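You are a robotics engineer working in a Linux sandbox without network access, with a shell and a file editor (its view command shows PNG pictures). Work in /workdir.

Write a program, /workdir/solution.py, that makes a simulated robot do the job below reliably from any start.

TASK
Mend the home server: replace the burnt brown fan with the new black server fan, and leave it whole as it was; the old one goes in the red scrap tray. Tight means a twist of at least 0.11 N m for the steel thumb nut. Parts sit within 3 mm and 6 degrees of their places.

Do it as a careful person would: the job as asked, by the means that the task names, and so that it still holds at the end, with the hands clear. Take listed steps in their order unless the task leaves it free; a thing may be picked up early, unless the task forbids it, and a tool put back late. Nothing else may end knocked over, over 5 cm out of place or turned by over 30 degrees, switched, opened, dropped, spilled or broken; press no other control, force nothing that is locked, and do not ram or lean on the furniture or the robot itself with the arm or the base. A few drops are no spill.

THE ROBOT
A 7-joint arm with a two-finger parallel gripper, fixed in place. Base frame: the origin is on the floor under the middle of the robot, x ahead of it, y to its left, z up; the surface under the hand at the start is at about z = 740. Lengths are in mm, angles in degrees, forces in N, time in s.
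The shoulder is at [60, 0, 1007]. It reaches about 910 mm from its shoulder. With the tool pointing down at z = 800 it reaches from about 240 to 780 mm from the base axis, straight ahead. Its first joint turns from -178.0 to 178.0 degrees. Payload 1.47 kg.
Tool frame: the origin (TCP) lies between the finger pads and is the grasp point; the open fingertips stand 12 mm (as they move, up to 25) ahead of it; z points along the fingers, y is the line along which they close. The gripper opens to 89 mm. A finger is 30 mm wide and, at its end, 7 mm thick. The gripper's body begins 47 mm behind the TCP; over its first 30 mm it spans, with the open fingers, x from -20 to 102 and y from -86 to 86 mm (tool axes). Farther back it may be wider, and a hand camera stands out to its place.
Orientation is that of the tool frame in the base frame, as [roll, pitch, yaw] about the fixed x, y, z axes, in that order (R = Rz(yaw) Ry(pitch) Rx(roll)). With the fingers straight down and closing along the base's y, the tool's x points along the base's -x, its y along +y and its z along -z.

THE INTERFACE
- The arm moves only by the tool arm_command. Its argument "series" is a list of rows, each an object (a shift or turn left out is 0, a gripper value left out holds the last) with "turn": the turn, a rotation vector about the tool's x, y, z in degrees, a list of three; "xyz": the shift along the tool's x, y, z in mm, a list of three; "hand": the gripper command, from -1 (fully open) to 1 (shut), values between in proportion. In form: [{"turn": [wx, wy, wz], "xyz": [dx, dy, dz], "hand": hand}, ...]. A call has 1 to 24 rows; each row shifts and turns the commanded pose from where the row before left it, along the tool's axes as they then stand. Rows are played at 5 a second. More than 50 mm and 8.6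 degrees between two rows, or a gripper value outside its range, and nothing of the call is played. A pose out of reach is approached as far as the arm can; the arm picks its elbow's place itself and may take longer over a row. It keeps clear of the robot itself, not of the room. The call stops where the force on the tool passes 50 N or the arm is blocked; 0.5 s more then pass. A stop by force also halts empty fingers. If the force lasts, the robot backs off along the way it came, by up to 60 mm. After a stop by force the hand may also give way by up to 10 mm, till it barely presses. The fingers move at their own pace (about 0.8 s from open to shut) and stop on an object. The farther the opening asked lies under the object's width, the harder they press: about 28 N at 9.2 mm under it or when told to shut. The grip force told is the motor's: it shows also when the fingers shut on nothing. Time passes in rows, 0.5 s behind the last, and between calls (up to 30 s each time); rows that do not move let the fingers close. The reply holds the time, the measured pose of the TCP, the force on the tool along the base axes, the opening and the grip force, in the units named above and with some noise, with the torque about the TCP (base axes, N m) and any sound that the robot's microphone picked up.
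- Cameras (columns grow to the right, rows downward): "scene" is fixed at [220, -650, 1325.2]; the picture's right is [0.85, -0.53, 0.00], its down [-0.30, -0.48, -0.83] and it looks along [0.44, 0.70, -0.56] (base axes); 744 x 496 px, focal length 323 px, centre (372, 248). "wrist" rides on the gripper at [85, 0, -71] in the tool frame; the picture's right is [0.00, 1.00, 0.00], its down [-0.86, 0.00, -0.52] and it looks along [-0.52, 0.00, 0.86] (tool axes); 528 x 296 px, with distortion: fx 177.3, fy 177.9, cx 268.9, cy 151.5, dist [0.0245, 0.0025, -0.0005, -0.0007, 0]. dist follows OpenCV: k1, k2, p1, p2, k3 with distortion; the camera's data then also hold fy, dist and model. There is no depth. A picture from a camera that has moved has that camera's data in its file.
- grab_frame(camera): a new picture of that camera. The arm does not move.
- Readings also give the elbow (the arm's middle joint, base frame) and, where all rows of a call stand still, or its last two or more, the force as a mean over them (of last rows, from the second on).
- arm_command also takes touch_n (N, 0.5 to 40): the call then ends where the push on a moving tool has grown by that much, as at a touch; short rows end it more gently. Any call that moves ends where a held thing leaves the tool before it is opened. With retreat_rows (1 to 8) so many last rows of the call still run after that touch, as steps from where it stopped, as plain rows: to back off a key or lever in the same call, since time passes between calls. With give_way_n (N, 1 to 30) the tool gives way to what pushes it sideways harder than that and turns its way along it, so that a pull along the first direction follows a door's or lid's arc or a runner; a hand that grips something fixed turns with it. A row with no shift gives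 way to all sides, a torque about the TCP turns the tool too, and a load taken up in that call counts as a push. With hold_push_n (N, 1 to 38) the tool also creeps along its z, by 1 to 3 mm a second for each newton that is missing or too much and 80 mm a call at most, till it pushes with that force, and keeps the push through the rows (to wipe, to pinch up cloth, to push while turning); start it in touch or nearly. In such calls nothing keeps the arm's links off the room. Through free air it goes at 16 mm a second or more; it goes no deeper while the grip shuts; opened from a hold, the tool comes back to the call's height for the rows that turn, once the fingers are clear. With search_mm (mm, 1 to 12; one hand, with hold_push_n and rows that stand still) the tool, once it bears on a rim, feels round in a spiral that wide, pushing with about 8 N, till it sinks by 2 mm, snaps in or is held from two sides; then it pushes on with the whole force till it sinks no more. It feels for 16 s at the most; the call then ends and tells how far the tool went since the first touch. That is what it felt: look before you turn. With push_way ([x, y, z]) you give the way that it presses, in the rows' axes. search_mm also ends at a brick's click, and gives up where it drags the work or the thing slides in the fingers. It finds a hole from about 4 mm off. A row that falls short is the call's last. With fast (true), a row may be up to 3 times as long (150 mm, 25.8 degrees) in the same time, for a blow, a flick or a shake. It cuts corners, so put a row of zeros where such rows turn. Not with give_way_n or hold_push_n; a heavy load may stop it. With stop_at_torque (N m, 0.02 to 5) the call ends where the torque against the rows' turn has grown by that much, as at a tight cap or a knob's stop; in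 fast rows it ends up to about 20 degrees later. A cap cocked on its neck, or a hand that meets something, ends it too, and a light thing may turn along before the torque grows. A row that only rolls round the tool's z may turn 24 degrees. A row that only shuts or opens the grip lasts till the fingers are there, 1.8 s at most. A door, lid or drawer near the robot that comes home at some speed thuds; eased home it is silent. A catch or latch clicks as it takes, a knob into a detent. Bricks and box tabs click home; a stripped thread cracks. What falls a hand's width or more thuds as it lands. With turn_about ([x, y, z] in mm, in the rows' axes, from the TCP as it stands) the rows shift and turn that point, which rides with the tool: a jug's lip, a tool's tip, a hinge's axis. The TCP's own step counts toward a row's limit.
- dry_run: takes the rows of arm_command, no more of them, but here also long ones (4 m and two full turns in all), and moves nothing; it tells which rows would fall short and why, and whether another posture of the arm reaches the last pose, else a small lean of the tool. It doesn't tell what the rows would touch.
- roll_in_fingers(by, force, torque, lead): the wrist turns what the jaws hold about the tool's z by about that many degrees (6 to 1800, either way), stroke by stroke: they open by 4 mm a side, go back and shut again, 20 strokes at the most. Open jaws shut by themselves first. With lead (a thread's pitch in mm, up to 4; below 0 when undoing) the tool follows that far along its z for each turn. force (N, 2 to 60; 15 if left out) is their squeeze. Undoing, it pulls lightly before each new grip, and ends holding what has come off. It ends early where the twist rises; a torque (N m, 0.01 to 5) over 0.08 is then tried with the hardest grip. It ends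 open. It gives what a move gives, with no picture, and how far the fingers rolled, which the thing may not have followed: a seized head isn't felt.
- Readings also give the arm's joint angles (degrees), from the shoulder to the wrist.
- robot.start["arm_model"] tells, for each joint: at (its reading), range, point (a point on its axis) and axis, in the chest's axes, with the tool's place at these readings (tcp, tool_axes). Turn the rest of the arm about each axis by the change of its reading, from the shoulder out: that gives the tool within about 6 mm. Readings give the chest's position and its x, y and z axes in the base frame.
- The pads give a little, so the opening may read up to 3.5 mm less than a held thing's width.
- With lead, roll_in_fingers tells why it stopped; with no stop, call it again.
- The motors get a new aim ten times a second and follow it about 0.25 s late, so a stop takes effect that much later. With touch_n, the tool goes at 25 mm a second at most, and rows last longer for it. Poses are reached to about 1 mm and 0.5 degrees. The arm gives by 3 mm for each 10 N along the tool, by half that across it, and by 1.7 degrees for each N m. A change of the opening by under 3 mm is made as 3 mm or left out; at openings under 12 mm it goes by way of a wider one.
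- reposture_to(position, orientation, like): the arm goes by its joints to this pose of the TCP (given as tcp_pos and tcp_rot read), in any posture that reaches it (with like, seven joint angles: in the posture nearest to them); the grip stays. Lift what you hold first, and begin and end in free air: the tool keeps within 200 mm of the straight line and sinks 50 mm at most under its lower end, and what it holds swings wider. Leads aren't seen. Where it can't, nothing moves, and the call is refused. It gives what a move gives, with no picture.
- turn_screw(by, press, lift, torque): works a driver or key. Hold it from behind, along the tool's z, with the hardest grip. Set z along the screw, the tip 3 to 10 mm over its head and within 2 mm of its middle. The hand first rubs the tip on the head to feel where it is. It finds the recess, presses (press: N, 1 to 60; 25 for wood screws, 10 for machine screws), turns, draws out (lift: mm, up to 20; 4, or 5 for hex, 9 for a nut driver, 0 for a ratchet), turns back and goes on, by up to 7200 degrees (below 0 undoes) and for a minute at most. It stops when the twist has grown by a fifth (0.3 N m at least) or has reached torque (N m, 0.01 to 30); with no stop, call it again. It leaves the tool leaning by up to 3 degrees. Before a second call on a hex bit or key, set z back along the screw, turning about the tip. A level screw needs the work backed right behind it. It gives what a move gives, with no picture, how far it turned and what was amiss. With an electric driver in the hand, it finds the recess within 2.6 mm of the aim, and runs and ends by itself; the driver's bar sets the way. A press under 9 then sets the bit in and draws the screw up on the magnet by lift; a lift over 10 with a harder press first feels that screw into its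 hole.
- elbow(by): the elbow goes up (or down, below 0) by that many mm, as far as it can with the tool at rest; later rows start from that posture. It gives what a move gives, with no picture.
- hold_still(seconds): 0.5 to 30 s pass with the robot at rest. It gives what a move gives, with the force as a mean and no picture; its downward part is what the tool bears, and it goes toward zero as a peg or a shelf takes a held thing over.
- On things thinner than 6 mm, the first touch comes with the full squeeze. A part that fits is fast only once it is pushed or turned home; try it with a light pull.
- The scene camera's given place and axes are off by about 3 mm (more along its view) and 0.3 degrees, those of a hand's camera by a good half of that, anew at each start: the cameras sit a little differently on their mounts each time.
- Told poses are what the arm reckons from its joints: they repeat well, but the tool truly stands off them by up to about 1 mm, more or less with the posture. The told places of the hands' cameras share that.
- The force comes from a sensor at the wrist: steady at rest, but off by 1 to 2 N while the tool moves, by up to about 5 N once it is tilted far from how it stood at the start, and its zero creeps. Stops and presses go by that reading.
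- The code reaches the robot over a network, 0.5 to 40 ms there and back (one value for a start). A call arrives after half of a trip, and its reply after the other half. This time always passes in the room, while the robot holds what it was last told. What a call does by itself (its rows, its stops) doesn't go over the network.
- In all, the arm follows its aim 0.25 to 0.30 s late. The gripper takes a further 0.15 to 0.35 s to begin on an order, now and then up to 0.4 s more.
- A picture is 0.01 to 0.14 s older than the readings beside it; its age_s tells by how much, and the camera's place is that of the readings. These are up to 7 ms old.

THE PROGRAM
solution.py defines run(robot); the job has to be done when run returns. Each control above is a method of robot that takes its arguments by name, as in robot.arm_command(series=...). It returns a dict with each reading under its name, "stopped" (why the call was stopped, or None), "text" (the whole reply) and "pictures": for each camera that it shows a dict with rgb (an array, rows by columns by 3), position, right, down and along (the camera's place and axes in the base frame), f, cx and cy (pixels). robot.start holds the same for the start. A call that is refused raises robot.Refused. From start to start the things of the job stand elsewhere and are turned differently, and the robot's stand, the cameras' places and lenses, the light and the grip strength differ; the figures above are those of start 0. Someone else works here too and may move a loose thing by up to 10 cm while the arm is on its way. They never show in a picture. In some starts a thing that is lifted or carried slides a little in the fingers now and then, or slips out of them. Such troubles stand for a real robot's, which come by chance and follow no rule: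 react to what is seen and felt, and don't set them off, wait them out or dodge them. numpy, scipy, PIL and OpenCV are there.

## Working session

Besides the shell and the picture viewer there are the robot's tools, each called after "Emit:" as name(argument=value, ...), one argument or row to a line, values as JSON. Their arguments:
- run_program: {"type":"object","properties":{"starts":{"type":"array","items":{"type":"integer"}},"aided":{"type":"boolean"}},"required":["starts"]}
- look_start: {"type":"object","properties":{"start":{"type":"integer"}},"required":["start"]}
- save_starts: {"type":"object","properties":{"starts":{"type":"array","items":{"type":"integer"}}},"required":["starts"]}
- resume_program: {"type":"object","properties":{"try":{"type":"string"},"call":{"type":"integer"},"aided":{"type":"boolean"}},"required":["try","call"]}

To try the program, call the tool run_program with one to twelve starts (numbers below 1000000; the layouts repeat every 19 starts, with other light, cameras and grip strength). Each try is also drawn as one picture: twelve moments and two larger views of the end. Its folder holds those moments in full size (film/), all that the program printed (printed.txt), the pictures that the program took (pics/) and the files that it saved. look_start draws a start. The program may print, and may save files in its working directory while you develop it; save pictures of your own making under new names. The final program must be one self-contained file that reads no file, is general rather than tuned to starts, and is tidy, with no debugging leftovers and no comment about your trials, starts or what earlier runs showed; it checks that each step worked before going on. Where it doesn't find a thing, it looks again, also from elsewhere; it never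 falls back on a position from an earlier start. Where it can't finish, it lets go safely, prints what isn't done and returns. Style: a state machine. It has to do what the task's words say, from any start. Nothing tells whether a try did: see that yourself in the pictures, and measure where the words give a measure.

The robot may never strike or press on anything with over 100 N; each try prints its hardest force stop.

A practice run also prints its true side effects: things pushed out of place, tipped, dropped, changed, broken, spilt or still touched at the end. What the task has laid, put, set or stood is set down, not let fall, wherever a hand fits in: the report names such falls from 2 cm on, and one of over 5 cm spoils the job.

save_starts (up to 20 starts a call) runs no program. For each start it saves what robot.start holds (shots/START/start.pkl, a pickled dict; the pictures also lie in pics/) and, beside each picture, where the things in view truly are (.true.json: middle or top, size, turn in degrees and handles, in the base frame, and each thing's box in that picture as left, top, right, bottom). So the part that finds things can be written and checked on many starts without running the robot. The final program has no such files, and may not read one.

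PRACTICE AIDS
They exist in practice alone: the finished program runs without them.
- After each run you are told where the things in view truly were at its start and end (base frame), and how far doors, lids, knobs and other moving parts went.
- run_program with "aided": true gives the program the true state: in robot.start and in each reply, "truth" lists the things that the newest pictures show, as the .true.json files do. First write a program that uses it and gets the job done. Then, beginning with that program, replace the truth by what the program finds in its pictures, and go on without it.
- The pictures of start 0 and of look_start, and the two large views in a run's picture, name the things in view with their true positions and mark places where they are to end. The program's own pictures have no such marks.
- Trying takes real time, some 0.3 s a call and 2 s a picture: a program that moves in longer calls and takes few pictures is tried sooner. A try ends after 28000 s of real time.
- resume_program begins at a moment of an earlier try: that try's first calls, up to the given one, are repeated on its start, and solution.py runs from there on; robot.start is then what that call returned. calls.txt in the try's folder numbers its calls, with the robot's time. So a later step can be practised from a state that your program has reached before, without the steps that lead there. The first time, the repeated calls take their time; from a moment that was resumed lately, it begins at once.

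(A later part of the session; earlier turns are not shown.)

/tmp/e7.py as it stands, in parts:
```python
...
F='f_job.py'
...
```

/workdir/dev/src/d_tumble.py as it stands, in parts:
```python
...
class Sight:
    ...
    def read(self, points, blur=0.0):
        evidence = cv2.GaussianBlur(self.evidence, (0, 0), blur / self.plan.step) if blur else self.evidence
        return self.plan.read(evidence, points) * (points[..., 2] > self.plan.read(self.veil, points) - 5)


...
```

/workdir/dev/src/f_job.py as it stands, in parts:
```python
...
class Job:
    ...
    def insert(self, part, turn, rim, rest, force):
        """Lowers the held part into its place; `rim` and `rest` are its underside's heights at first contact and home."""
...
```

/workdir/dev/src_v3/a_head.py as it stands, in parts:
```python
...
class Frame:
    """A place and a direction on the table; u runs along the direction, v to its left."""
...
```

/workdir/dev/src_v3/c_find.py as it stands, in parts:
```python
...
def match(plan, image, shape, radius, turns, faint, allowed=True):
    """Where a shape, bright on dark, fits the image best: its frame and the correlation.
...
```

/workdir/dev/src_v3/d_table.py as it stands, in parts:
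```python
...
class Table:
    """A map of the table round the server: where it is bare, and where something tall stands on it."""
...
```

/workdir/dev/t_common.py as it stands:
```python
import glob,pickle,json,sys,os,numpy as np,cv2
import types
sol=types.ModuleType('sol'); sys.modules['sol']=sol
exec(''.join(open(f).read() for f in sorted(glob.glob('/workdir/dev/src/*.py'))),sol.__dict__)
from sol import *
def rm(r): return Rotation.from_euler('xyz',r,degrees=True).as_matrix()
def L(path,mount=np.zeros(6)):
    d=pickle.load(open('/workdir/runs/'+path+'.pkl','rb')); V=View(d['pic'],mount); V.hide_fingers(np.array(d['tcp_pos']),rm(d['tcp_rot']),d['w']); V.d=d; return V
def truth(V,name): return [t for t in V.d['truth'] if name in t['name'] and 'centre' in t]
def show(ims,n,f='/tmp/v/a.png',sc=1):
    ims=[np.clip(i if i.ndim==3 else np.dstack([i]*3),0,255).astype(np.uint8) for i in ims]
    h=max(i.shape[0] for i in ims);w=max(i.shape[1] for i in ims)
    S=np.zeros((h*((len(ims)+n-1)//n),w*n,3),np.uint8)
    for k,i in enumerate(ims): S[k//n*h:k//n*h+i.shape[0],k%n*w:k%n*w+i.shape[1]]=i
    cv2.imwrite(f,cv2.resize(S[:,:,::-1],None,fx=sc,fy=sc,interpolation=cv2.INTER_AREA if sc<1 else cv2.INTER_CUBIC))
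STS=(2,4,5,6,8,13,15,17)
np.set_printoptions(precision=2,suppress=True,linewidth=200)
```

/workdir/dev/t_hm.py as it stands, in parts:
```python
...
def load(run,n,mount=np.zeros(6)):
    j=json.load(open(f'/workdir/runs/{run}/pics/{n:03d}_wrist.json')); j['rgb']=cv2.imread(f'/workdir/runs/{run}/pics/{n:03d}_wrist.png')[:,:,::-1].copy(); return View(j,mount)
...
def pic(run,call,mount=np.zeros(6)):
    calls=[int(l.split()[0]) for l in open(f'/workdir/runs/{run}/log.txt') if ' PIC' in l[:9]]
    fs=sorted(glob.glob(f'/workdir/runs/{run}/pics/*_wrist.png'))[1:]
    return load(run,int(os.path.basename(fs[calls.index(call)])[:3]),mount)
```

Emit:
run_program(
  starts=[73,74,75,76,77,78,79,80,81,83],
  aided=true,
)

```text
start 73: the program ran to its end; ended at 801 s after 539 calls; force stops 0; side effects: none; picture: runs/016_start73/film.png
truly, at the start (base frame, mm): open home server middle [435.0, 357.0, 770.0], turned -46.0 degrees; black server fan middle [384.0, 380.0, 765.0], turned -46.0 degrees; black server fan middle [637.0, 229.0, 760.0], turned -92.0 degrees; black server fan middle [457.0, 306.0, 765.0], turned -46.0 degrees; blue fan bar middle [420.0, 343.0, 793.0], turned -46.0 degrees; steel thumb nut middle [357.0, 407.0, 794.0], turned -46.0 degrees; steel thumb nut middle [483.0, 278.0, 794.0], turned -46.0 degrees; burnt brown fan middle [420.0, 343.0, 765.0], turned -46.0 degrees; red scrap tray top [247.0, 533.0, 744.0], turned -41.0 degrees; server leaflet middle [588.0, 533.0, 883.0], turned -45.0 degrees; red scrap tray middle [247.0, 533.0, 754.0], turned -41.0 degrees
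truly, at the end (base frame, mm): open home server middle [435.0, 357.0, 770.0], turned -46.0 degrees; black server fan middle [384.0, 380.0, 765.0], turned -46.0 degrees; black server fan middle [637.0, 229.0, 760.0], turned -92.0 degrees; black server fan middle [456.0, 305.0, 765.0], turned -46.0 degrees; blue fan bar middle [420.0, 342.0, 794.0], turned -45.0 degrees; steel thumb nut middle [336.0, 372.0, 754.0], turned -137.0 degrees; steel thumb nut middle [483.0, 278.0, 794.0], turned -46.0 degrees; burnt brown fan middle [420.0, 343.0, 765.0], turned -46.0 degrees; red scrap tray top [247.0, 533.0, 744.0], turned -41.0 degrees; server leaflet middle [588.0, 533.0, 883.0], turned -45.0 degrees
[100] park: the left nut slipped
[149] search_map: the left nut is not to be seen within reach
[166] search_table: a pose is out of reach
[219] search_map: the left nut is not to be seen within reach
[236] search_table: a pose is out of reach
[289] search_map: the left nut is not to be seen within reach
[316] search_map: a pose is out of reach
[369] search_map: the left nut is not to be seen within reach
[386] search_table: a pose is out of reach
[439] search_map: the left nut is not to be seen within reach
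[456] search_table: a pose is out of reach
[508] search_map: the left nut is not to be seen within reach
[539] search_map: a pose is out of reach
[539] Not done: the left nut is not in the server; the burnt fan is not in the tray; the new fan is not in the server
calls 539 t 801.1

start 74: the program ran to its end; ended at 890 s after 531 calls; force stops 3, the hardest at 94 N; side effects: none; picture: runs/016_start74/film.png
truly, at the start (base frame, mm): open home server middle [382.0, 367.0, 770.0], turned -46.0 degrees; black server fan middle [332.0, 390.0, 765.0], turned -46.0 degrees; black server fan middle [609.0, 331.0, 760.0], turned -60.0 degrees; black server fan middle [404.0, 315.0, 765.0], turned -46.0 degrees; blue fan bar middle [368.0, 352.0, 793.0], turned -46.0 degrees; steel thumb nut middle [305.0, 417.0, 794.0], turned -46.0 degrees; steel thumb nut middle [430.0, 288.0, 794.0], turned -46.0 degrees; burnt brown fan middle [368.0, 353.0, 765.0], turned -46.0 degrees; red scrap tray top [179.0, 521.0, 744.0], turned -32.0 degrees; red scrap tray middle [179.0, 521.0, 754.0], turned -32.0 degrees
truly, at the end (base frame, mm): open home server middle [382.0, 367.0, 770.0], turned -46.0 degrees; black server fan middle [331.0, 390.0, 765.0], turned -46.0 degrees; black server fan middle [602.0, 309.0, 760.0], turned -48.0 degrees; black server fan middle [403.0, 315.0, 765.0], turned -46.0 degrees; blue fan bar middle [367.0, 352.0, 793.0], turned -46.0 degrees; steel thumb nut middle [438.0, 301.0, 754.0], turned 125.0 degrees; burnt brown fan middle [367.0, 352.0, 765.0], turned -46.0 degrees; server leaflet middle [824.0, 165.0, 761.0], turned -39.0 degrees; red scrap tray middle [179.0, 521.0, 754.0], turned -32.0 degrees
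[163] park: the right nut slipped
[193] search_map: the arm was stopped on its way: stopped in row 18: the force on the tool passed its limit at 79 N (the readings are from after the stop); the commanded pose is now the measured one
solution.py:453: RuntimeWarning: overflow encountered in multiply
  return cv2.distanceTransform(free.astype(np.uint8), cv2.DIST_L2, 5) * self.STEP
[216] search_map: the arm was stopped on its way: stopped in row 4: the force on the tool passed its limit at 50 N (the readings are from after the stop); the commanded pose is now the measured one
[233] search_table: a pose is out of reach
[257] search_map: the arm was stopped on its way: stopped in row 4: the force on the tool passed its limit at 94 N (the readings are from after the stop); the commanded pose is now the measured one
[275] search_table: a pose is out of reach
[328] search_map: the right nut is not to be seen within reach
[345] search_table: a pose is out of reach
[398] search_map: the right nut is not to be seen within reach
[419] search_map: a pose is out of reach
[472] search_map: the right nut is not to be seen within reach
[493] search_map: a pose is out of reach
[531] search_map: a pose is out of reach
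[531] Not done: the left nut is not in the server; the right nut is not in the server; the burnt fan is not in the tray; the new fan is not in the server
calls 531 t 890.0

start 75: the program ran to its end; ended at 112 s after 36 calls; force stops 0; side effects: none; picture: runs/016_start75/film.png
truly, at the start (base frame, mm): open home server middle [468.0, 292.0, 770.0], turned -60.0 degrees; black server fan middle [425.0, 326.0, 765.0], turned -60.0 degrees; black server fan middle [588.0, 138.0, 760.0], turned -138.0 degrees; black server fan middle [477.0, 236.0, 765.0], turned -60.0 degrees; blue fan bar middle [451.0, 281.0, 793.0], turned -60.0 degrees; steel thumb nut middle [406.0, 359.0, 794.0], turned -60.0 degrees; steel thumb nut middle [496.0, 203.0, 794.0], turned -60.0 degrees; burnt brown fan middle [451.0, 281.0, 765.0], turned -60.0 degrees; red scrap tray top [222.0, 548.0, 744.0], turned -43.0 degrees
truly, at the end (base frame, mm): open home server middle [468.0, 292.0, 770.0], turned -60.0 degrees; black server fan middle [425.0, 326.0, 765.0], turned -60.0 degrees; black server fan middle [588.0, 138.0, 760.0], turned -138.0 degrees; black server fan middle [477.0, 236.0, 765.0], turned -60.0 degrees; blue fan bar middle [451.0, 281.0, 793.0], turned -60.0 degrees; steel thumb nut middle [406.0, 359.0, 794.0], turned -60.0 degrees; steel thumb nut middle [496.0, 203.0, 794.0], turned -60.0 degrees; burnt brown fan middle [451.0, 281.0, 765.0], turned -60.0 degrees; red scrap tray top [222.0, 548.0, 744.0], turned -43.0 degrees
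[3] find_server: a pose is out of reach
[6] find_server: a pose is out of reach
[9] find_server: a pose is out of reach
[12] find_server: a pose is out of reach
[15] find_server: a pose is out of reach
[18] find_server: a pose is out of reach
[21] find_server: a pose is out of reach
[24] find_server: a pose is out of reach
[27] find_server: a pose is out of reach
[30] find_server: a pose is out of reach
[33] find_server: a pose is out of reach
[36] find_server: a pose is out of reach
[36] Not done: the burnt fan is not in the tray; the new fan is not in the server
calls 36 t 112.5

start 76: the program ran to its end; ended at 782 s after 456 calls; force stops 0; side effects: none; picture: runs/016_start76/film.png
truly, at the start (base frame, mm): open home server middle [478.0, 477.0, 770.0], turned -50.0 degrees; black server fan middle [429.0, 504.0, 765.0], turned -50.0 degrees; black server fan middle [672.0, 375.0, 760.0], turned -120.0 degrees; black server fan middle [495.0, 424.0, 765.0], turned -50.0 degrees; blue fan bar middle [462.0, 464.0, 793.0], turned -50.0 degrees; steel thumb nut middle [520.0, 395.0, 794.0], turned -50.0 degrees; burnt brown fan middle [462.0, 464.0, 765.0], turned -50.0 degrees; red scrap tray top [240.0, 676.0, 744.0], turned -34.0 degrees; red scrap tray middle [240.0, 676.0, 754.0], turned -34.0 degrees
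truly, at the end (base frame, mm): open home server middle [477.0, 476.0, 770.0], turned -50.0 degrees; black server fan middle [428.0, 503.0, 765.0], turned -50.0 degrees; black server fan middle [462.0, 464.0, 765.0], turned -50.0 degrees; black server fan middle [495.0, 423.0, 765.0], turned -50.0 degrees; blue fan bar middle [461.0, 463.0, 793.0], turned -50.0 degrees; steel thumb nut middle [404.0, 532.0, 794.0], turned -151.0 degrees; steel thumb nut middle [520.0, 394.0, 794.0], turned -33.0 degrees; burnt brown fan middle [240.0, 676.0, 764.0], turned -35.0 degrees; red scrap tray top [240.0, 676.0, 744.0], turned -34.0 degrees; server leaflet middle [555.0, 711.0, 883.0], turned -32.0 degrees
[100] park: the left nut slipped
[456] Done: the new fan is in, the bar is clamped, and the burnt fan is in the tray.
calls 456 t 782.3

start 77: the program ran to its end; ended at 1134 s after 661 calls; force stops 0; side effects: none; picture: runs/016_start77/film.png
truly, at the start (base frame, mm): open home server middle [479.0, 385.0, 770.0], turned -48.0 degrees; black server fan middle [429.0, 410.0, 765.0], turned -48.0 degrees; black server fan middle [654.0, 124.0, 760.0], turned 28.0 degrees; black server fan middle [498.0, 333.0, 765.0], turned -48.0 degrees; blue fan bar middle [463.0, 371.0, 793.0], turned -48.0 degrees; steel thumb nut middle [403.0, 438.0, 794.0], turned -48.0 degrees; steel thumb nut middle [524.0, 304.0, 794.0], turned -48.0 degrees; burnt brown fan middle [463.0, 371.0, 765.0], turned -48.0 degrees; red scrap tray top [334.0, 572.0, 744.0], turned -54.0 degrees
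truly, at the end (base frame, mm): open home server middle [478.0, 385.0, 770.0], turned -48.0 degrees; black server fan middle [428.0, 410.0, 765.0], turned -48.0 degrees; black server fan middle [654.0, 124.0, 760.0], turned 28.0 degrees; black server fan middle [498.0, 333.0, 765.0], turned -48.0 degrees; blue fan bar middle [463.0, 370.0, 793.0], turned -48.0 degrees; steel thumb nut middle [278.0, 455.0, 746.0], turned -5.0 degrees; steel thumb nut middle [505.0, 248.0, 754.0], turned -119.0 degrees; burnt brown fan middle [463.0, 371.0, 765.0], turned -48.0 degrees; red scrap tray top [334.0, 572.0, 744.0], turned -54.0 degrees; server leaflet middle [715.0, 439.0, 883.0], turned -54.0 degrees; red scrap tray middle [334.0, 572.0, 754.0], turned -54.0 degrees
[163] undo_nut: the right nut slipped
[212] search_map: the right nut is not to be seen within reach
[229] search_table: a pose is out of reach
[282] search_map: the right nut is not to be seen within reach
[331] search_map: the right nut is not to be seen within reach
[348] search_table: a pose is out of reach
[401] search_map: the right nut is not to be seen within reach
[450] search_map: the right nut is not to be seen within reach
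[468] search_table: a pose is out of reach
[513] search_map: the right nut is not to be seen within reach
[563] search_map: the right nut is not to be seen within reach
[612] search_map: the right nut is not to be seen within reach
[661] search_map: the right nut is not to be seen within reach
[661] Not done: the left nut is not in the server; the right nut is not in the server; the burnt fan is not in the tray; the new fan is not in the server
calls 661 t 1133.8

start 78: the program ran to its end; ended at 724 s after 418 calls; force stops 0; side effects: none; picture: runs/016_start78/film.png
truly, at the start (base frame, mm): open home server middle [544.0, 277.0, 770.0], turned -43.0 degrees; black server fan middle [492.0, 298.0, 765.0], turned -43.0 degrees; black server fan middle [726.0, 199.0, 760.0], turned 180.0 degrees; black server fan middle [568.0, 227.0, 765.0], turned -43.0 degrees; blue fan bar middle [530.0, 262.0, 793.0], turned -43.0 degrees; steel thumb nut middle [465.0, 324.0, 794.0], turned -43.0 degrees; steel thumb nut middle [596.0, 201.0, 794.0], turned -43.0 degrees; burnt brown fan middle [530.0, 262.0, 765.0], turned -43.0 degrees; red scrap tray top [316.0, 533.0, 744.0], turned -47.0 degrees; red scrap tray middle [316.0, 533.0, 754.0], turned -47.0 degrees; server leaflet middle [596.0, 523.0, 883.0], turned -46.0 degrees
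truly, at the end (base frame, mm): open home server middle [544.0, 277.0, 770.0], turned -43.0 degrees; black server fan middle [492.0, 298.0, 765.0], turned -43.0 degrees; black server fan middle [530.0, 262.0, 765.0], turned -44.0 degrees; black server fan middle [567.0, 226.0, 765.0], turned -43.0 degrees; blue fan bar middle [530.0, 262.0, 793.0], turned -44.0 degrees; steel thumb nut middle [464.0, 324.0, 794.0], turned -75.0 degrees; steel thumb nut middle [595.0, 200.0, 794.0], turned -25.0 degrees; burnt brown fan middle [315.0, 534.0, 764.0], turned -47.0 degrees; red scrap tray top [316.0, 533.0, 744.0], turned -47.0 degrees; server leaflet middle [596.0, 523.0, 883.0], turned -46.0 degrees
[240] fetch: the bar slipped
[418] Done: the new fan is in, the bar is clamped, and the burnt fan is in the tray.
calls 418 t 723.6

start 79: the program ran to its end; ended at 991 s after 551 calls; force stops 0; side effects: none; picture: runs/016_start79/film.png
truly, at the start (base frame, mm): open home server middle [416.0, 437.0, 770.0], turned -10.0 degrees; black server fan middle [361.0, 427.0, 765.0], turned -10.0 degrees; black server fan middle [576.0, 253.0, 760.0], turned 168.0 degrees; black server fan middle [463.0, 408.0, 765.0], turned -10.0 degrees; blue fan bar middle [412.0, 417.0, 793.0], turned -10.0 degrees; steel thumb nut middle [323.0, 433.0, 794.0], turned -10.0 degrees; steel thumb nut middle [501.0, 401.0, 794.0], turned -10.0 degrees; burnt brown fan middle [412.0, 417.0, 765.0], turned -10.0 degrees; red scrap tray top [201.0, 574.0, 744.0], turned -31.0 degrees
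truly, at the end (base frame, mm): open home server middle [415.0, 437.0, 770.0], turned -10.0 degrees; black server fan middle [360.0, 426.0, 765.0], turned -10.0 degrees; black server fan middle [412.0, 416.0, 765.0], turned -10.0 degrees; black server fan middle [463.0, 407.0, 765.0], turned -10.0 degrees; blue fan bar middle [412.0, 416.0, 793.0], turned -11.0 degrees; steel thumb nut middle [323.0, 433.0, 794.0], turned -4.0 degrees; steel thumb nut middle [500.0, 400.0, 794.0], turned 26.0 degrees; burnt brown fan middle [186.0, 584.0, 764.0], turned -46.0 degrees; red scrap tray top [201.0, 574.0, 744.0], turned -31.0 degrees; server leaflet middle [567.0, 623.0, 883.0], turned -31.0 degrees; red scrap tray middle [201.0, 574.0, 754.0], turned -31.0 degrees
[166] park: the right nut slipped
[209] pull_fan: the burnt fan slipped
[255] fetch: the new fan slipped
[314] fetch: the left nut slipped
[458] fetch: the right nut slipped
[551] Done: the new fan is in, the bar is clamped, and the burnt fan is in the tray.
calls 551 t 991.2

start 80: the program ran to its end; ended at 868 s after 503 calls; force stops 0; side effects: none; picture: runs/016_start80/film.png
truly, at the start (base frame, mm): open home server middle [519.0, 370.0, 770.0], turned -23.0 degrees; black server fan middle [463.0, 371.0, 765.0], turned -23.0 degrees; black server fan middle [641.0, 195.0, 760.0], turned 157.0 degrees; black server fan middle [559.0, 331.0, 765.0], turned -23.0 degrees; blue fan bar middle [511.0, 351.0, 793.0], turned -23.0 degrees; steel thumb nut middle [428.0, 386.0, 794.0], turned -23.0 degrees; steel thumb nut middle [594.0, 316.0, 794.0], turned -23.0 degrees; burnt brown fan middle [511.0, 351.0, 765.0], turned -23.0 degrees; red scrap tray top [356.0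, 555.0, 744.0], turned -44.0 degrees
truly, at the end (base frame, mm): open home server middle [518.0, 370.0, 770.0], turned -23.0 degrees; black server fan middle [462.0, 371.0, 765.0], turned -23.0 degrees; black server fan middle [510.0, 351.0, 765.0], turned -23.0 degrees; black server fan middle [558.0, 330.0, 765.0], turned -23.0 degrees; blue fan bar middle [510.0, 351.0, 793.0], turned -23.0 degrees; steel thumb nut middle [427.0, 386.0, 794.0], turned -61.0 degrees; steel thumb nut middle [593.0, 316.0, 794.0], turned -35.0 degrees; burnt brown fan middle [341.0, 541.0, 764.0], turned -134.0 degrees; red scrap tray top [356.0, 555.0, 744.0], turned -44.0 degrees; server leaflet middle [641.0, 602.0, 883.0], turned -45.0 degrees; red scrap tray middle [356.0, 555.0, 754.0], turned -44.0 degrees
[197] pull_fan: the burnt fan slipped
[243] fetch: the new fan slipped
[371] fetch: the right nut slipped
[503] Done: the new fan is in, the bar is clamped, and the burnt fan is in the tray.
calls 503 t 867.8

start 81: the program ran to its end; ended at 866 s after 525 calls; force stops 0; side effects: none; picture: runs/016_start81/film.png
truly, at the start (base frame, mm): open home server middle [371.0, 491.0, 770.0], turned -56.0 degrees; black server fan middle [325.0, 523.0, 765.0], turned -56.0 degrees; black server fan middle [692.0, 397.0, 760.0], turned 25.0 degrees; black server fan middle [383.0, 437.0, 765.0], turned -56.0 degrees; blue fan bar middle [354.0, 480.0, 793.0], turned -56.0 degrees; steel thumb nut middle [304.0, 555.0, 794.0], turned -56.0 degrees; steel thumb nut middle [404.0, 405.0, 794.0], turned -56.0 degrees; burnt brown fan middle [354.0, 480.0, 765.0], turned -56.0 degrees; red scrap tray top [145.0, 670.0, 744.0], turned -36.0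 degrees; server leaflet middle [520.0, 690.0, 883.0], turned -37.0 degrees
truly, at the end (base frame, mm): open home server middle [371.0, 491.0, 770.0], turned -56.0 degrees; black server fan middle [325.0, 523.0, 765.0], turned -56.0 degrees; black server fan middle [692.0, 397.0, 760.0], turned 25.0 degrees; black server fan middle [382.0, 437.0, 765.0], turned -57.0 degrees; blue fan bar middle [409.0, 449.0, 770.0], turned -62.0 degrees; steel thumb nut middle [194.0, 465.0, 746.0], turned -11.0 degrees; steel thumb nut middle [456.0, 321.0, 746.0], turned -11.0 degrees; burnt brown fan middle [354.0, 480.0, 765.0], turned -56.0 degrees; red scrap tray top [145.0, 670.0, 744.0], turned -36.0 degrees; server leaflet middle [520.0, 690.0, 883.0], turned -37.0 degrees
[178] park: the bar slipped
[205] search_map: the bar is not to be seen within reach
[235] search_map: the bar is not to be seen within reach
[261] search_map: the bar is not to be seen within reach
[289] search_map: the bar is not to be seen within reach
[325] search_map: the bar is not to be seen within reach
[353] search_map: the bar is not to be seen within reach
[384] search_map: the bar is not to be seen within reach
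[420] search_map: the bar is not to be seen within reach
[445] search_map: the bar is not to be seen within reach
[471] search_map: the bar is not to be seen within reach
[497] search_map: the bar is not to be seen within reach
[525] search_map: the bar is not to be seen within reach
[525] Not done: the left nut is not in the server; the right nut is not in the server; the bar is not in the server; the burnt fan is not in the tray; the new fan is not in the server
calls 525 t 866.4

start 83: the program ran to its end; ended at 1178 s after 664 calls; force stops 0; side effects: none; picture: runs/016_start83/film.png
truly, at the start (base frame, mm): open home server middle [479.0, 410.0, 770.0], turned -31.0 degrees; black server fan middle [424.0, 419.0, 765.0], turned -31.0 degrees; black server fan middle [601.0, 215.0, 760.0], turned -12.0 degrees; black server fan middle [513.0, 365.0, 765.0], turned -31.0 degrees; blue fan bar middle [469.0, 392.0, 793.0], turned -31.0 degrees; steel thumb nut middle [392.0, 438.0, 794.0], turned -31.0 degrees; steel thumb nut middle [546.0, 346.0, 794.0], turned -31.0 degrees; burnt brown fan middle [469.0, 392.0, 765.0], turned -31.0 degrees; red scrap tray top [263.0, 581.0, 744.0], turned -37.0 degrees; red scrap tray middle [263.0, 581.0, 754.0], turned -37.0 degrees
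truly, at the end (base frame, mm): open home server middle [479.0, 410.0, 770.0], turned -31.0 degrees; black server fan middle [424.0, 419.0, 765.0], turned -31.0 degrees; black server fan middle [469.0, 392.0, 765.0], turned -31.0 degrees; black server fan middle [514.0, 365.0, 765.0], turned -31.0 degrees; blue fan bar middle [468.0, 392.0, 793.0], turned -31.0 degrees; steel thumb nut middle [392.0, 438.0, 794.0], turned -122.0 degrees; steel thumb nut middle [546.0, 346.0, 794.0], turned 116.0 degrees; burnt brown fan middle [262.0, 583.0, 764.0], turned -38.0 degrees; red scrap tray top [263.0, 581.0, 744.0], turned -37.0 degrees; server leaflet middle [676.0, 550.0, 883.0], turned -36.0 degrees; red scrap tray middle [263.0, 581.0, 754.0], turned -37.0 degrees
[222] fit_fan: the new fan slipped
[239] shift: the arm is blocked
[324] shift: the fingers met something beside the new fan
[531] fetch: the right nut slipped
[664] Done: the new fan is in, the bar is clamped, and the burnt fan is in the tray.
calls 664 t 1178.0
```

```bash
cd /workdir; head -12 runs/016_start75/log.txt | cut -c1-330; head -5 runs/016_start75/calls.txt | cut -c1-300; echo; grep -n -E '^(18[4-9]|19[0-4]) |^==|PRINT' runs/016_start74/log.txt | sed -n '/search_table/,/19[4]/p' | head -24 | cut -c1-260
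```

```text
== find_server None call 0 t 0
    {'table_z': '740.00', 'server': 'None', 'tray': 'None', 'air': '0.00'}
  > find_clamped_bars = ((F(456.1,273.5,-60.00),0.90))
  > find_clamped_bars = ((F(451.0,278.4,-60.00),0.85),(F(648.1,402.8,-43.91),0.59))
1 arm_ 4  t 8.8 [463.0, 8.6, 1085.4] [180.0, -0.1, -180.0] F [-0.1, -0.2, 0.0] T 0.0 w 88.8 0.1 J [-123, 46, 105, 140] e [0.1, -0.6, 0.4] 
2 arm_ 22  t 10.8 [479.6, 98.0, 1084.3] [180.0, -5.5, 137.8] F [0.0, 0.2, 0.3] T 0.01 w 88.8 0.1 J [-148, 84, 153, 176] e [-41.3, -220.3, -0.7] out of reach, approached as far as the arm can: row 7 (row 7: joint 7 at its end (1 is at the shoulder); short by 14.0 mm and 7.0 degrees)
3 arm_ 16  t 11.5 [479.4, 97.8, 1085.2] [179.9, -5.7, 137.9] F [-0.1, -0.1, 0.0] T 0.0 w 88.8 0.0 J [-148, 84, 153, 175] e [-41.6, -220.5, 0.2] out of reach, approached as far as the arm can: row 1 (row 1: joint 7 at its end (1 is at the shoulder); short by 15.0 mm and 7.0 degrees)
PRINT find_server: a pose is out of reach
== recover None call 3 t 11.5
    {'table_z': '740.00', 'server': 'None', 'tray': 'None', 'air': '0.00'}
== find_server None call 3 t 11.5
    {'table_z': '740.00', 'server': 'None', 'tray': 'None', 'air': '0.00'}
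1 8.8 s arm_command
2 10.8 s arm_command
3 11.5 s arm_command
4 19.3 s arm_command
5 20.0 s arm_command

241:== search_table right nut call 174 t 291.9
249:== search_map right nut call 180 t 303.6
254:184 PIC 
255:185 arm_ 23  t 313.4 [619.2, 338.7, 859.9] [179.8, -0.1, -56.3] F [-0.5, -0.2, 0.2] T 0.01 w 88.9 0.1 J [-69, 58, 81, 62] e [0.2, 0.5, -0.2] 
256:186 PIC 
257:187 arm_ 5  t 315.1 [519.2, 271.6, 860.0] [-180.0, 0.0, -56.1] F [-0.1, 0.0, -0.1] T 0.01 w 88.9 0.1 J [-79, 56, 71, 51] e [-0.1, 0.1, -0.1] 
258:188 PIC 
260:189 arm_ 9  t 326.6 [400.6, 499.8, 860.1] [179.9, -0.3, -31.6] F [-0.2, -0.2, -0.2] T 0.02 w 88.9 0.0 J [-71, 55, 76, 57] e [-0.9, 0.2, -0.0] 
261:190 PIC 
262:191 arm_ 3  t 328.0 [422.4, 539.9, 860.4] [180.0, -0.2, -31.6] F [-1.0, -0.4, 0.4] T 0.04 w 88.9 0.1 J [-67, 55, 79, 62] e [0.0, 0.3, 0.3] 
263:192 PIC 
264:193 arm_ 23  t 332.2 [404.0, 589.1, 861.4] [179.4, -0.4, 100.9] F [-3.1, -1.7, 1.3] T 0.03 w 88.9 0.1 J [-48, 40, 76, -58] e [5.5, -17.9, 1.3] stops so far: 1, the hardest at 79 N / stopped in row 18: the force on the tool passed its limit at 79 N (the rea
265:PRINT search_map: the arm was stopped on its way: stopped in row 18: the force on the tool passed its limit at 79 N (the readings are from after the stop); the commanded pose is now the measured one
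266:== recover right nut call 193 t 332.2
268:194 elbo 0 {'by': 100} t 333.5 [405.5, 587.9, 861.0] [179.4, -0.3, 100.8] F [-2.4, -2.0, 1.1] T -0.02 w 88.9 0.1 J [-13, 10, 69, -46] e [1.5, -1.2, -0.4] out of reach, approached as far as the arm can: row 1 / stops so far: 1, the hardest at 79 N
289:== search_table right nut call 206 t 348.2
297:== search_map right nut call 212 t 362.6
303:PRINT search_map: the arm was stopped on its way: stopped in row 4: the force on the tool passed its limit at 50 N (the readings are from after the stop); the commanded pose is now the measured one
304:== recover right nut call 216 t 368.3
306:== search_nearby right nut call 216 t 368.3
308:== search_server right nut call 216 t 368.3
325:== search_table right nut call 227 t 382.5
333:PRINT search_table: a pose is out of reach
334:== recover right nut call 233 t 395.8
```

View /workdir/runs/016_start74/film.png

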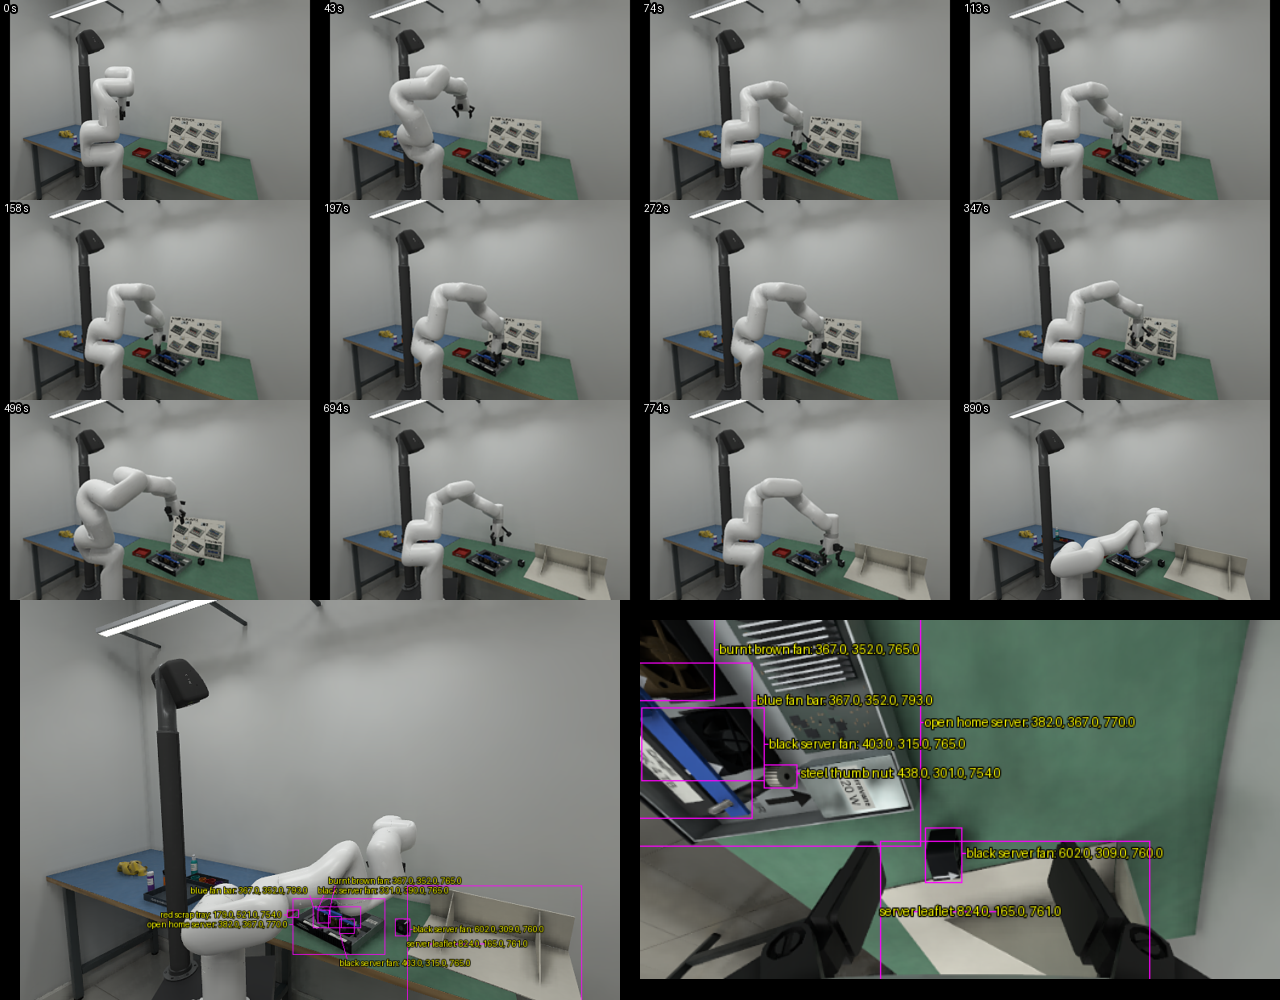

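```bash
cd /workdir; cat dev/t_hm.py; for f in runs/01[056]*/log.txt; do echo -n "$(echo $f | cut -d/ -f2) "; grep -m1 '^1 arm' $f | sed -E 's/.* t [0-9.]+ (\[[^]]*\]) .* J (\[[^]]*\]).*/\1 \2/' | tr '\n' ' '; grep -m1 -E '^(40|41) arm' $f | sed -E 's/.* J (\[[^]]*\]).*/\1/'; done; python - <<'E'
import pickle,glob
for f in sorted(glob.glob('/workdir/shots/*/start.pkl'),key=lambda s:int(s.split('/')[-2])):
    d=pickle.load(open(f,'rb')); print(f.split('/')[-2],d['tcp_pos'],[round(x) for x in d['joint angles']])
E
```

```text
from t_common import *
import re
def load(run,n,mount=np.zeros(6)):
    j=json.load(open(f'/workdir/runs/{run}/pics/{n:03d}_wrist.json')); j['rgb']=cv2.imread(f'/workdir/runs/{run}/pics/{n:03d}_wrist.png')[:,:,::-1].copy(); return View(j,mount)
if __name__=='__main__':
    run='010_start32'
    log=open(f'/workdir/runs/{run}/log.txt').read()
    mount=np.array(eval(re.search(r"'mount': '(.*?)'",log)[1])); srv=Frame((559.9,138.6),-41.07); print(mount)
    ims=[]
    for n,z in ((244,743),(244,765),(249,743),(249,765)):
        V=load(run,n,mount); P=Plan(V,srv.moved(0,21),z,(150,125),0.4); im=P.rgb.copy()
        for u in range(-140,141,20):
            c=int((u/0.4)+P.middle[0]); im[:,c]=im[:,c]*0.6+np.array([100,100,0]); 
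        for v in range(-100,141,20):
            r=int(((v-21)/0.4)+P.middle[1]); im[r]=im[r]*0.6+np.array([100,100,0])
        im=np.ascontiguousarray(im[::-1])
        for u in range(-140,141,40): cv2.putText(im,str(u),(int(u/0.4+P.middle[0]),12),0,0.45,(255,255,0))
        for v in range(-100,141,40): cv2.putText(im,str(v),(0,int(-(v-21)/0.4+P.middle[1])),0,0.45,(255,255,0))
        print(n,srv.local(V.position),V.position[2]-740)
        ims.append(im)
    show(ims,2)
def pic(run,call,mount=np.zeros(6)):
    calls=[int(l.split()[0]) for l in open(f'/workdir/runs/{run}/log.txt') if ' PIC' in l[:9]]
    fs=sorted(glob.glob(f'/workdir/runs/{run}/pics/*_wrist.png'))[1:]
    return load(run,int(os.path.basename(fs[calls.index(call)])[:3]),mount)
010_start19 [456.8, 76.1, 1085.5] [-58.0, -139.2] [-49.4, 78.1]
010_start21 [455.1, 83.0, 1085.0] [-58.0, -138.6] [10.7, -95.9]
010_start23 [295.4, 407.3, 1085.0] [3.5, -120.2] [-18.9, 92.3]
010_start26 [517.9, 17.5, 1084.8] [-73.2, -155.5] [-27.7, -111.9]
010_start29 [451.1, 100.6, 1085.2] [-57.7, -137.0] [-61.3, 70.5]
010_start30 [407.0, 16.0, 1086.5] [-47.4, -142.4] [-35.2, 83.7]
010_start32 [365.5, 68.2, 1084.7] [-36.4, -140.1] [-51.7, 81.0]
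010_start33 [430.1, 316.4, 1084.9] [2.3, -139.4] [-5.6, 98.2]
010_start34 [356.0, 130.0, 1091.6] [-29.1, -138.3] [-33.7, 85.0]
010_start35 [236.8, 358.0, 1084.6] [-0.5, -116.1] [-12.8, 95.8]
010_start36 [407.3, 345.5, 1084.9] [1.9, -135.2] [-1.3, 100.0]
010_start37 [290.0, 402.9, 1084.8] [0.8, -119.8] [-14.5, 95.2]
015_start51 [471.6, 235.3, 1085.4] [0, 0, 82, -150] [-1, 0, 46, -114]
015_start61 [434.1, 281.9, 1085.1] [0, 0, 82, -143] [8, -3, 50, -109]
015_start62 [86.3, 359.2, 1085.0] [1, 0, 83, -95] [2, -1, 57, -57]
015_start63 [332.2, 376.4, 1084.9] [1, 0, 82, -126] [21, -18, 74, -59]
015_start64 [31.0, 368.0, 1085.0] [0, 0, 82, -86] [-10, 4, 52, -99]
015_start65 [403.0, 350.2, 1085.3] [2, 0, 83, -134] [-2, 1, 52, -92]
015_start66 [392.7, 362.0, 1085.0] [1, 0, 83, -132] [3, -1, 53, -88]
015_start67 [464.2, 104.0, 1085.0] [-60, -28, 89, -141] 015_start68 [367.5, 124.6, 1085.2] [-33, -19, 88, -138] [-8, 4, 54, -69]
015_start69 [200.8, 481.0, 1085.6] [1, 0, 83, -106] [-8, 3, 48, -102]
015_start71 [174.8, 405.2, 1085.0] [0, 0, 82, -106] [-12, 5, 50, -76]
015_start72 [173.8, 348.9, 1085.4] [2, 1, 83, -109] [9, -7, 62, -75]
016_start73 [374.4, 367.8, 1085.3] [3, 0, 83, -130] [-5, 1, 48, -81]
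016_start74 [38.9, 468.9, 1084.7] [1, 0, 82, -87] [-19, 5, 47, -78]
016_start75 [463.0, 8.6, 1085.4] [-123, 46, 105, 140] 016_start76 [211.5, 353.3, 1084.8] [0, 0, 82, -113] [11, -8, 61, -68]
016_start77 [369.6, 128.9, 1085.1] [-33, -18, 88, -139] 016_start78 [232.6, 431.8, 1084.5] [1, 0, 82, -112] [-9, 3, 49, -100]
016_start79 [453.2, 87.1, 1085.1] [-56, -28, 90, -142] 016_start80 [384.9, -72.1, 1090.2] [45, 34, 100, 130] [-18, 13, 69, 55]
016_start81 [395.8, 358.4, 1085.6] [0, 0, 83, -133] [9, -5, 58, -54]
016_start83 [229.0, 402.7, 1085.0] [0, 0, 82, -113] [1, 0, 51, -96]
0 [190.6, 473.5, 1068.2] [73, 2, 2, 98, 0, 80, -105]
1 [89.7, 455.8, 997.2] [86, -4, 0, 116, 0, 68, -94]
2 [359.4, 125.8, 1091.4] [59, -34, -26, 124, -14, 88, -142]
3 [128.1, 437.7, 1012.5] [79, -7, 2, 117, 0, 70, -99]
4 [374.6, 115.3, 1086.4] [69, -36, -34, 123, -19, 88, -140]
5 [123.5, 453.3, 1005.6] [79, -4, 3, 114, 0, 69, -98]
6 [67.0, 372.5, 1082.8] [87, -20, 1, 118, 0, 82, -92]
7 [171.9, 495.3, 1015.1] [77, 6, 0, 102, 0, 72, -103]
8 [474.8, 35.8, 1026.2] [88, -39, -64, 118, -35, 84, -145]
9 [444.8, 292.6, 1061.3] [36, 1, 1, 100, 0, 79, -143]
10 [469.1, 95.4, 1020.6] [93, -34, -64, 118, -31, 80, -140]
11 [198.6, 431.2, 1001.6] [69, -4, 3, 116, 0, 68, -108]
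12 [333.7, 131.9, 1018.3] [57, -39, -24, 139, -15, 78, -139]
13 [375.8, -109.5, 1076.8] [-92, -50, 46, 123, 34, 96, 125]
14 [66.2, 414.4, 1044.8] [89, -13, 0, 117, 0, 75, -91]
15 [475.1, 244.1, 1010.5] [26, 1, 4, 109, 0, 70, -150]
16 [65.0, 421.8, 1015.4] [89, -11, 0, 120, 0, 70, -91]
17 [30.8, 439.3, 1056.9] [92, -8, 2, 110, 0, 77, -86]
18 [240.5, 379.0, 1031.4] [65, -11, 0, 118, 0, 73, -115]
```

```bash
cd /workdir; cat > dev/j.py <<'E'
import sys,re
for l in open('/workdir/runs/'+sys.argv[1]+'/log.txt'):
    m=re.match(r'(\d+) (\w+) (\d+).* t [\d.]+ (\[.*?\]) (\[.*?\]) F (\[.*?\]).* w ([\d.]+).* J (\[.*?\]) e \[.*?\](.*)',l)
    if m: n=int(m[1])
    if l.startswith('==') and int(sys.argv[2])<=int(l.split()[-3])<=int(sys.argv[3]): print(l.strip())
    if m and int(sys.argv[2])<=n<=int(sys.argv[3]): print(m[1],m[2],m[3],[round(x) for x in eval(m[4])],[round(x) for x in eval(m[5])],'F',[round(x) for x in eval(m[6])],'w',m[7],'J',m[8],m[9][:150])
E
python dev/j.py 016_start74 170 184; python dev/j.py 016_start73 158 168;  python dev/j.py 016_start77 222 230; python dev/j.py 016_start73 308 317; python dev/j.py 016_start83 232 242
```

```text
171 arm_ 23 [447, 387, 890] [180, 0, -46] F [0, 0, 0] w 88.9 J [-29, 12, 57, 83]  
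173 arm_ 5 [360, 304, 890] [180, 0, -46] F [0, 0, 0] w 88.9 J [-30, -2, 49, 93]  
== search_table right nut call 174 t 291.9
175 arm_ 13 [451, 198, 1085] [180, -20, 27] F [0, 0, -1] w 88.9 J [-39, -27, 62, 21]  
177 arm_ 6 [347, 330, 1086] [180, -20, 49] F [0, 0, -1] w 88.9 J [-32, -21, 59, 17]  
179 arm_ 6 [203, 414, 1086] [180, -20, 71] F [-1, 0, 0] w 88.9 J [-24, -14, 58, 11]  
== search_map right nut call 180 t 303.6
181 arm_ 12 [486, 322, 860] [-180, 0, 124] F [-1, 0, 0] w 88.9 J [-54, 30, 56, -107]  
183 arm_ 3 [537, 352, 860] [-180, 0, 124] F [0, 0, 0] w 88.9 J [-48, 32, 62, -107]  
159 arm_ 5 [412, 294, 890] [-180, 0, -46] F [0, 0, 1] w 88.9 J [-92, 52, 70, 49]  
== search_table left nut call 160 t 252.5
161 arm_ 11 [520, 78, 1086] [180, -20, 10] F [0, 1, 1] w 88.9 J [-130, 31, 62, -24]  
163 arm_ 9 [398, 323, 1086] [180, -20, 44] F [0, 1, 0] w 88.9 J [-129, 32, 63, -24]  
165 arm_ 9 [295, 380, 1085] [-180, -20, 58] F [0, 1, 1] w 88.9 J [-132, 36, 66, -27]  out of reach, approached as far as the arm can: row 4 (row 4: the arm would meet the robot's body; short by 19.0 mm and 2.0 degrees)
166 arm_ 6 [294, 381, 1085] [-180, -20, 58] F [0, 1, 1] w 88.9 J [-132, 36, 66, -27]  out of reach, approached as far as the arm can: row 1 (row 1: the arm would meet the robot's body; short by 30.0 mm and 4.0 degrees)
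== recover left nut call 166 t 264.5
167 elbo 0 [294, 381, 1085] [-180, -20, 58] F [0, 1, 1] w 88.9 J [-132, 36, 66, -27]  out of reach, approached as far as the arm can: row 1
== unwind left nut call 167 t 265.4
168 arm_ 6 [294, 381, 1085] [-180, -20, 58] F [0, 1, 1] w 88.9 J [-132, 36, 66, -27]  out of reach, approached as far as the arm can: row 1 (row 1: the arm would meet the robot's body; short by 29.0 mm and 0.0 degrees)
222 arm_ 5 [454, 322, 890] [-180, 0, -48] F [0, -1, 1] w 88.8 J [-70, 33, 60, 64]  
== search_table right nut call 223 t 365.9
224 arm_ 11 [572, 77, 1085] [-180, -20, 9] F [0, 0, 0] w 88.8 J [-126, 16, 56, -11]  
226 arm_ 10 [440, 351, 1084] [180, -20, 43] F [0, 0, 0] w 88.8 J [-117, 25, 59, -18]  
228 arm_ 10 [212, 484, 1085] [180, -20, 72] F [0, 0, 0] w 88.8 J [-117, 33, 62, -23]  out of reach, approached as far as the arm can: row 8 (row 8: the arm would meet the robot's body; short by 4.0 mm and 0.0 degrees)
229 arm_ 3 [212, 484, 1085] [180, -20, 72] F [-1, 0, 0] w 88.8 J [-117, 33, 62, -23]  out of reach, approached as far as the arm can: row 1 (row 1: the arm would meet the robot's body; short by 19.0 mm and 2.0 degrees)
== recover right nut call 229 t 382.4
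230 elbo 0 [212, 484, 1085] [180, -20, 72] F [0, 0, 0] w 88.8 J [-117, 33, 62, -23]  out of reach, approached as far as the arm can: row 1
== unwind right nut call 230 t 383.2
309 arm_ 4 [664, 234, 860] [180, 0, 108] F [0, 0, 1] w 88.9 J [-110, -58, 81, -61]  
311 arm_ 23 [725, 193, 860] [180, 0, -71] F [1, 0, 0] w 88.9 J [-133, -41, 80, 103]  
313 arm_ 5 [611, 155, 861] [-180, 0, -71] F [0, 0, 1] w 88.9 J [-122, -38, 63, 111]  
315 arm_ 6 [694, 276, 860] [-180, 0, -64] F [1, 0, 1] w 88.9 J [-90, -82, 96, 110]  out of reach, approached as far as the arm can: row 5 (row 5: joint 1 at its end (1 is at the shoulder); short by 7.0 mm and 0.0 degrees)
316 arm_ 2 [694, 278, 861] [-180, 0, -64] F [0, 0, 0] w 88.9 J [-90, -82, 96, 110]  out of reach, approached as far as the arm can: row 1 (row 1: joint 1 at its end (1 is at the shoulder); short by 7.0 mm and 0.0 degrees)
== recover left nut call 316 t 481.8
317 elbo 0 [694, 278, 861] [-180, 0, -64] F [0, 0, 0] w 88.9 J [-93, -79, 95, 110]  out of reach, approached as far as the arm can: row 1
== unwind left nut call 317 t 482.8
232 arm_ 5 [475, 344, 890] [-180, 0, -31] F [0, 1, 0] w 88.7 J [-29, 11, 55, 63]  
== shift new fan call 233 t 380.5
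234 arm_ 6 [482, 440, 850] [-180, 22, -37] F [0, 0, -1] w 47.3 J [-18, 35, 70, 58]  
235 arm_ 13 [482, 440, 799] [-180, 22, -37] F [0, 0, 0] w 47.3 J [-18, 38, 65, 55]  
236 arm_ 1 [481, 440, 799] [-180, 22, -37] F [0, 0, 0] w 28.1 J [-18, 38, 65, 55]  
237 arm_ 7 [482, 440, 820] [-180, 22, -37] F [0, 0, -1] w 28.1 J [-18, 37, 67, 56]  
238 arm_ 4 [482, 440, 878] [-180, 22, -37] F [0, 0, -1] w 28.1 J [-19, 34, 73, 60]  
239 arm_ 21 [200, 476, 876] [-180, -55, -22] F [-1, 0, -1] w 28.1 J [-22, -40, 77, 133]  stops so far: 1 / stopped in row 21: the arm was blocked (arm near the robot's body); the commanded pose is now the measured one
== recover new fan call 239 t 400.2
240 arm_ 8 [202, 476, 878] [-180, 0, -22] F [0, 0, -1] w 28.1 J [-15, 4, 50, 92]  stops so far: 1
241 arm_ 2 [200, 476, 877] [-180, 0, -22] F [0, 0, -1] w 28.1 J [-15, 4, 50, 92]  stops so far: 1
== park new fan call 241 t 403.3
242 arm_ 2 [201, 477, 877] [-180, 0, -22] F [0, 0, 0] w 28.1 J [-15, 4, 50, 92]  stops so far: 1
```

```bash
cd /workdir; cat > dev/t_map.py <<'E'
import sys; sys.path.insert(0,'/workdir/dev')
from t_hm import *
def env(run):
    log=open(f'/workdir/runs/{run}/log.txt').read()
    mount=np.array(eval(re.search(r"'mount': '(.*?)'",log)[1])); m=re.search(r"'mount'.*'table_z': '(.*?)', 'server': 'F(.*?)'",log); s=eval(m[2])
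    return log,mount,float(m[1]),Frame(s[:2],s[2])
def tables(run,k=2):
    log,mount,z,srv=env(run); pics=[int(x) for x in re.findall(r'^(\d+) PIC',log,re.M)]
    for c in re.findall(r'== search_map .* call (\d+)',log)[:k]:
        yield Table([pic(run,p,mount) for p in [p for p in pics if p<=int(c)][-3:]],srv,z)
if __name__=='__main__':
    ims=[]
    for run in sys.argv[1:]:
        for T in tables(run):
            im=T.plans[1].rgb*T.plans[1].seen[...,None]; im=im*0.7+np.dstack([T.tall,T.bare,T.top&~T.bare&~T.tall])*70; ims.append(im[::-1])
    show(ims,3,sc=0.8)
E
python dev/t_map.py 016_start74 016_start73 016_start77
```

```text
(no output)
```

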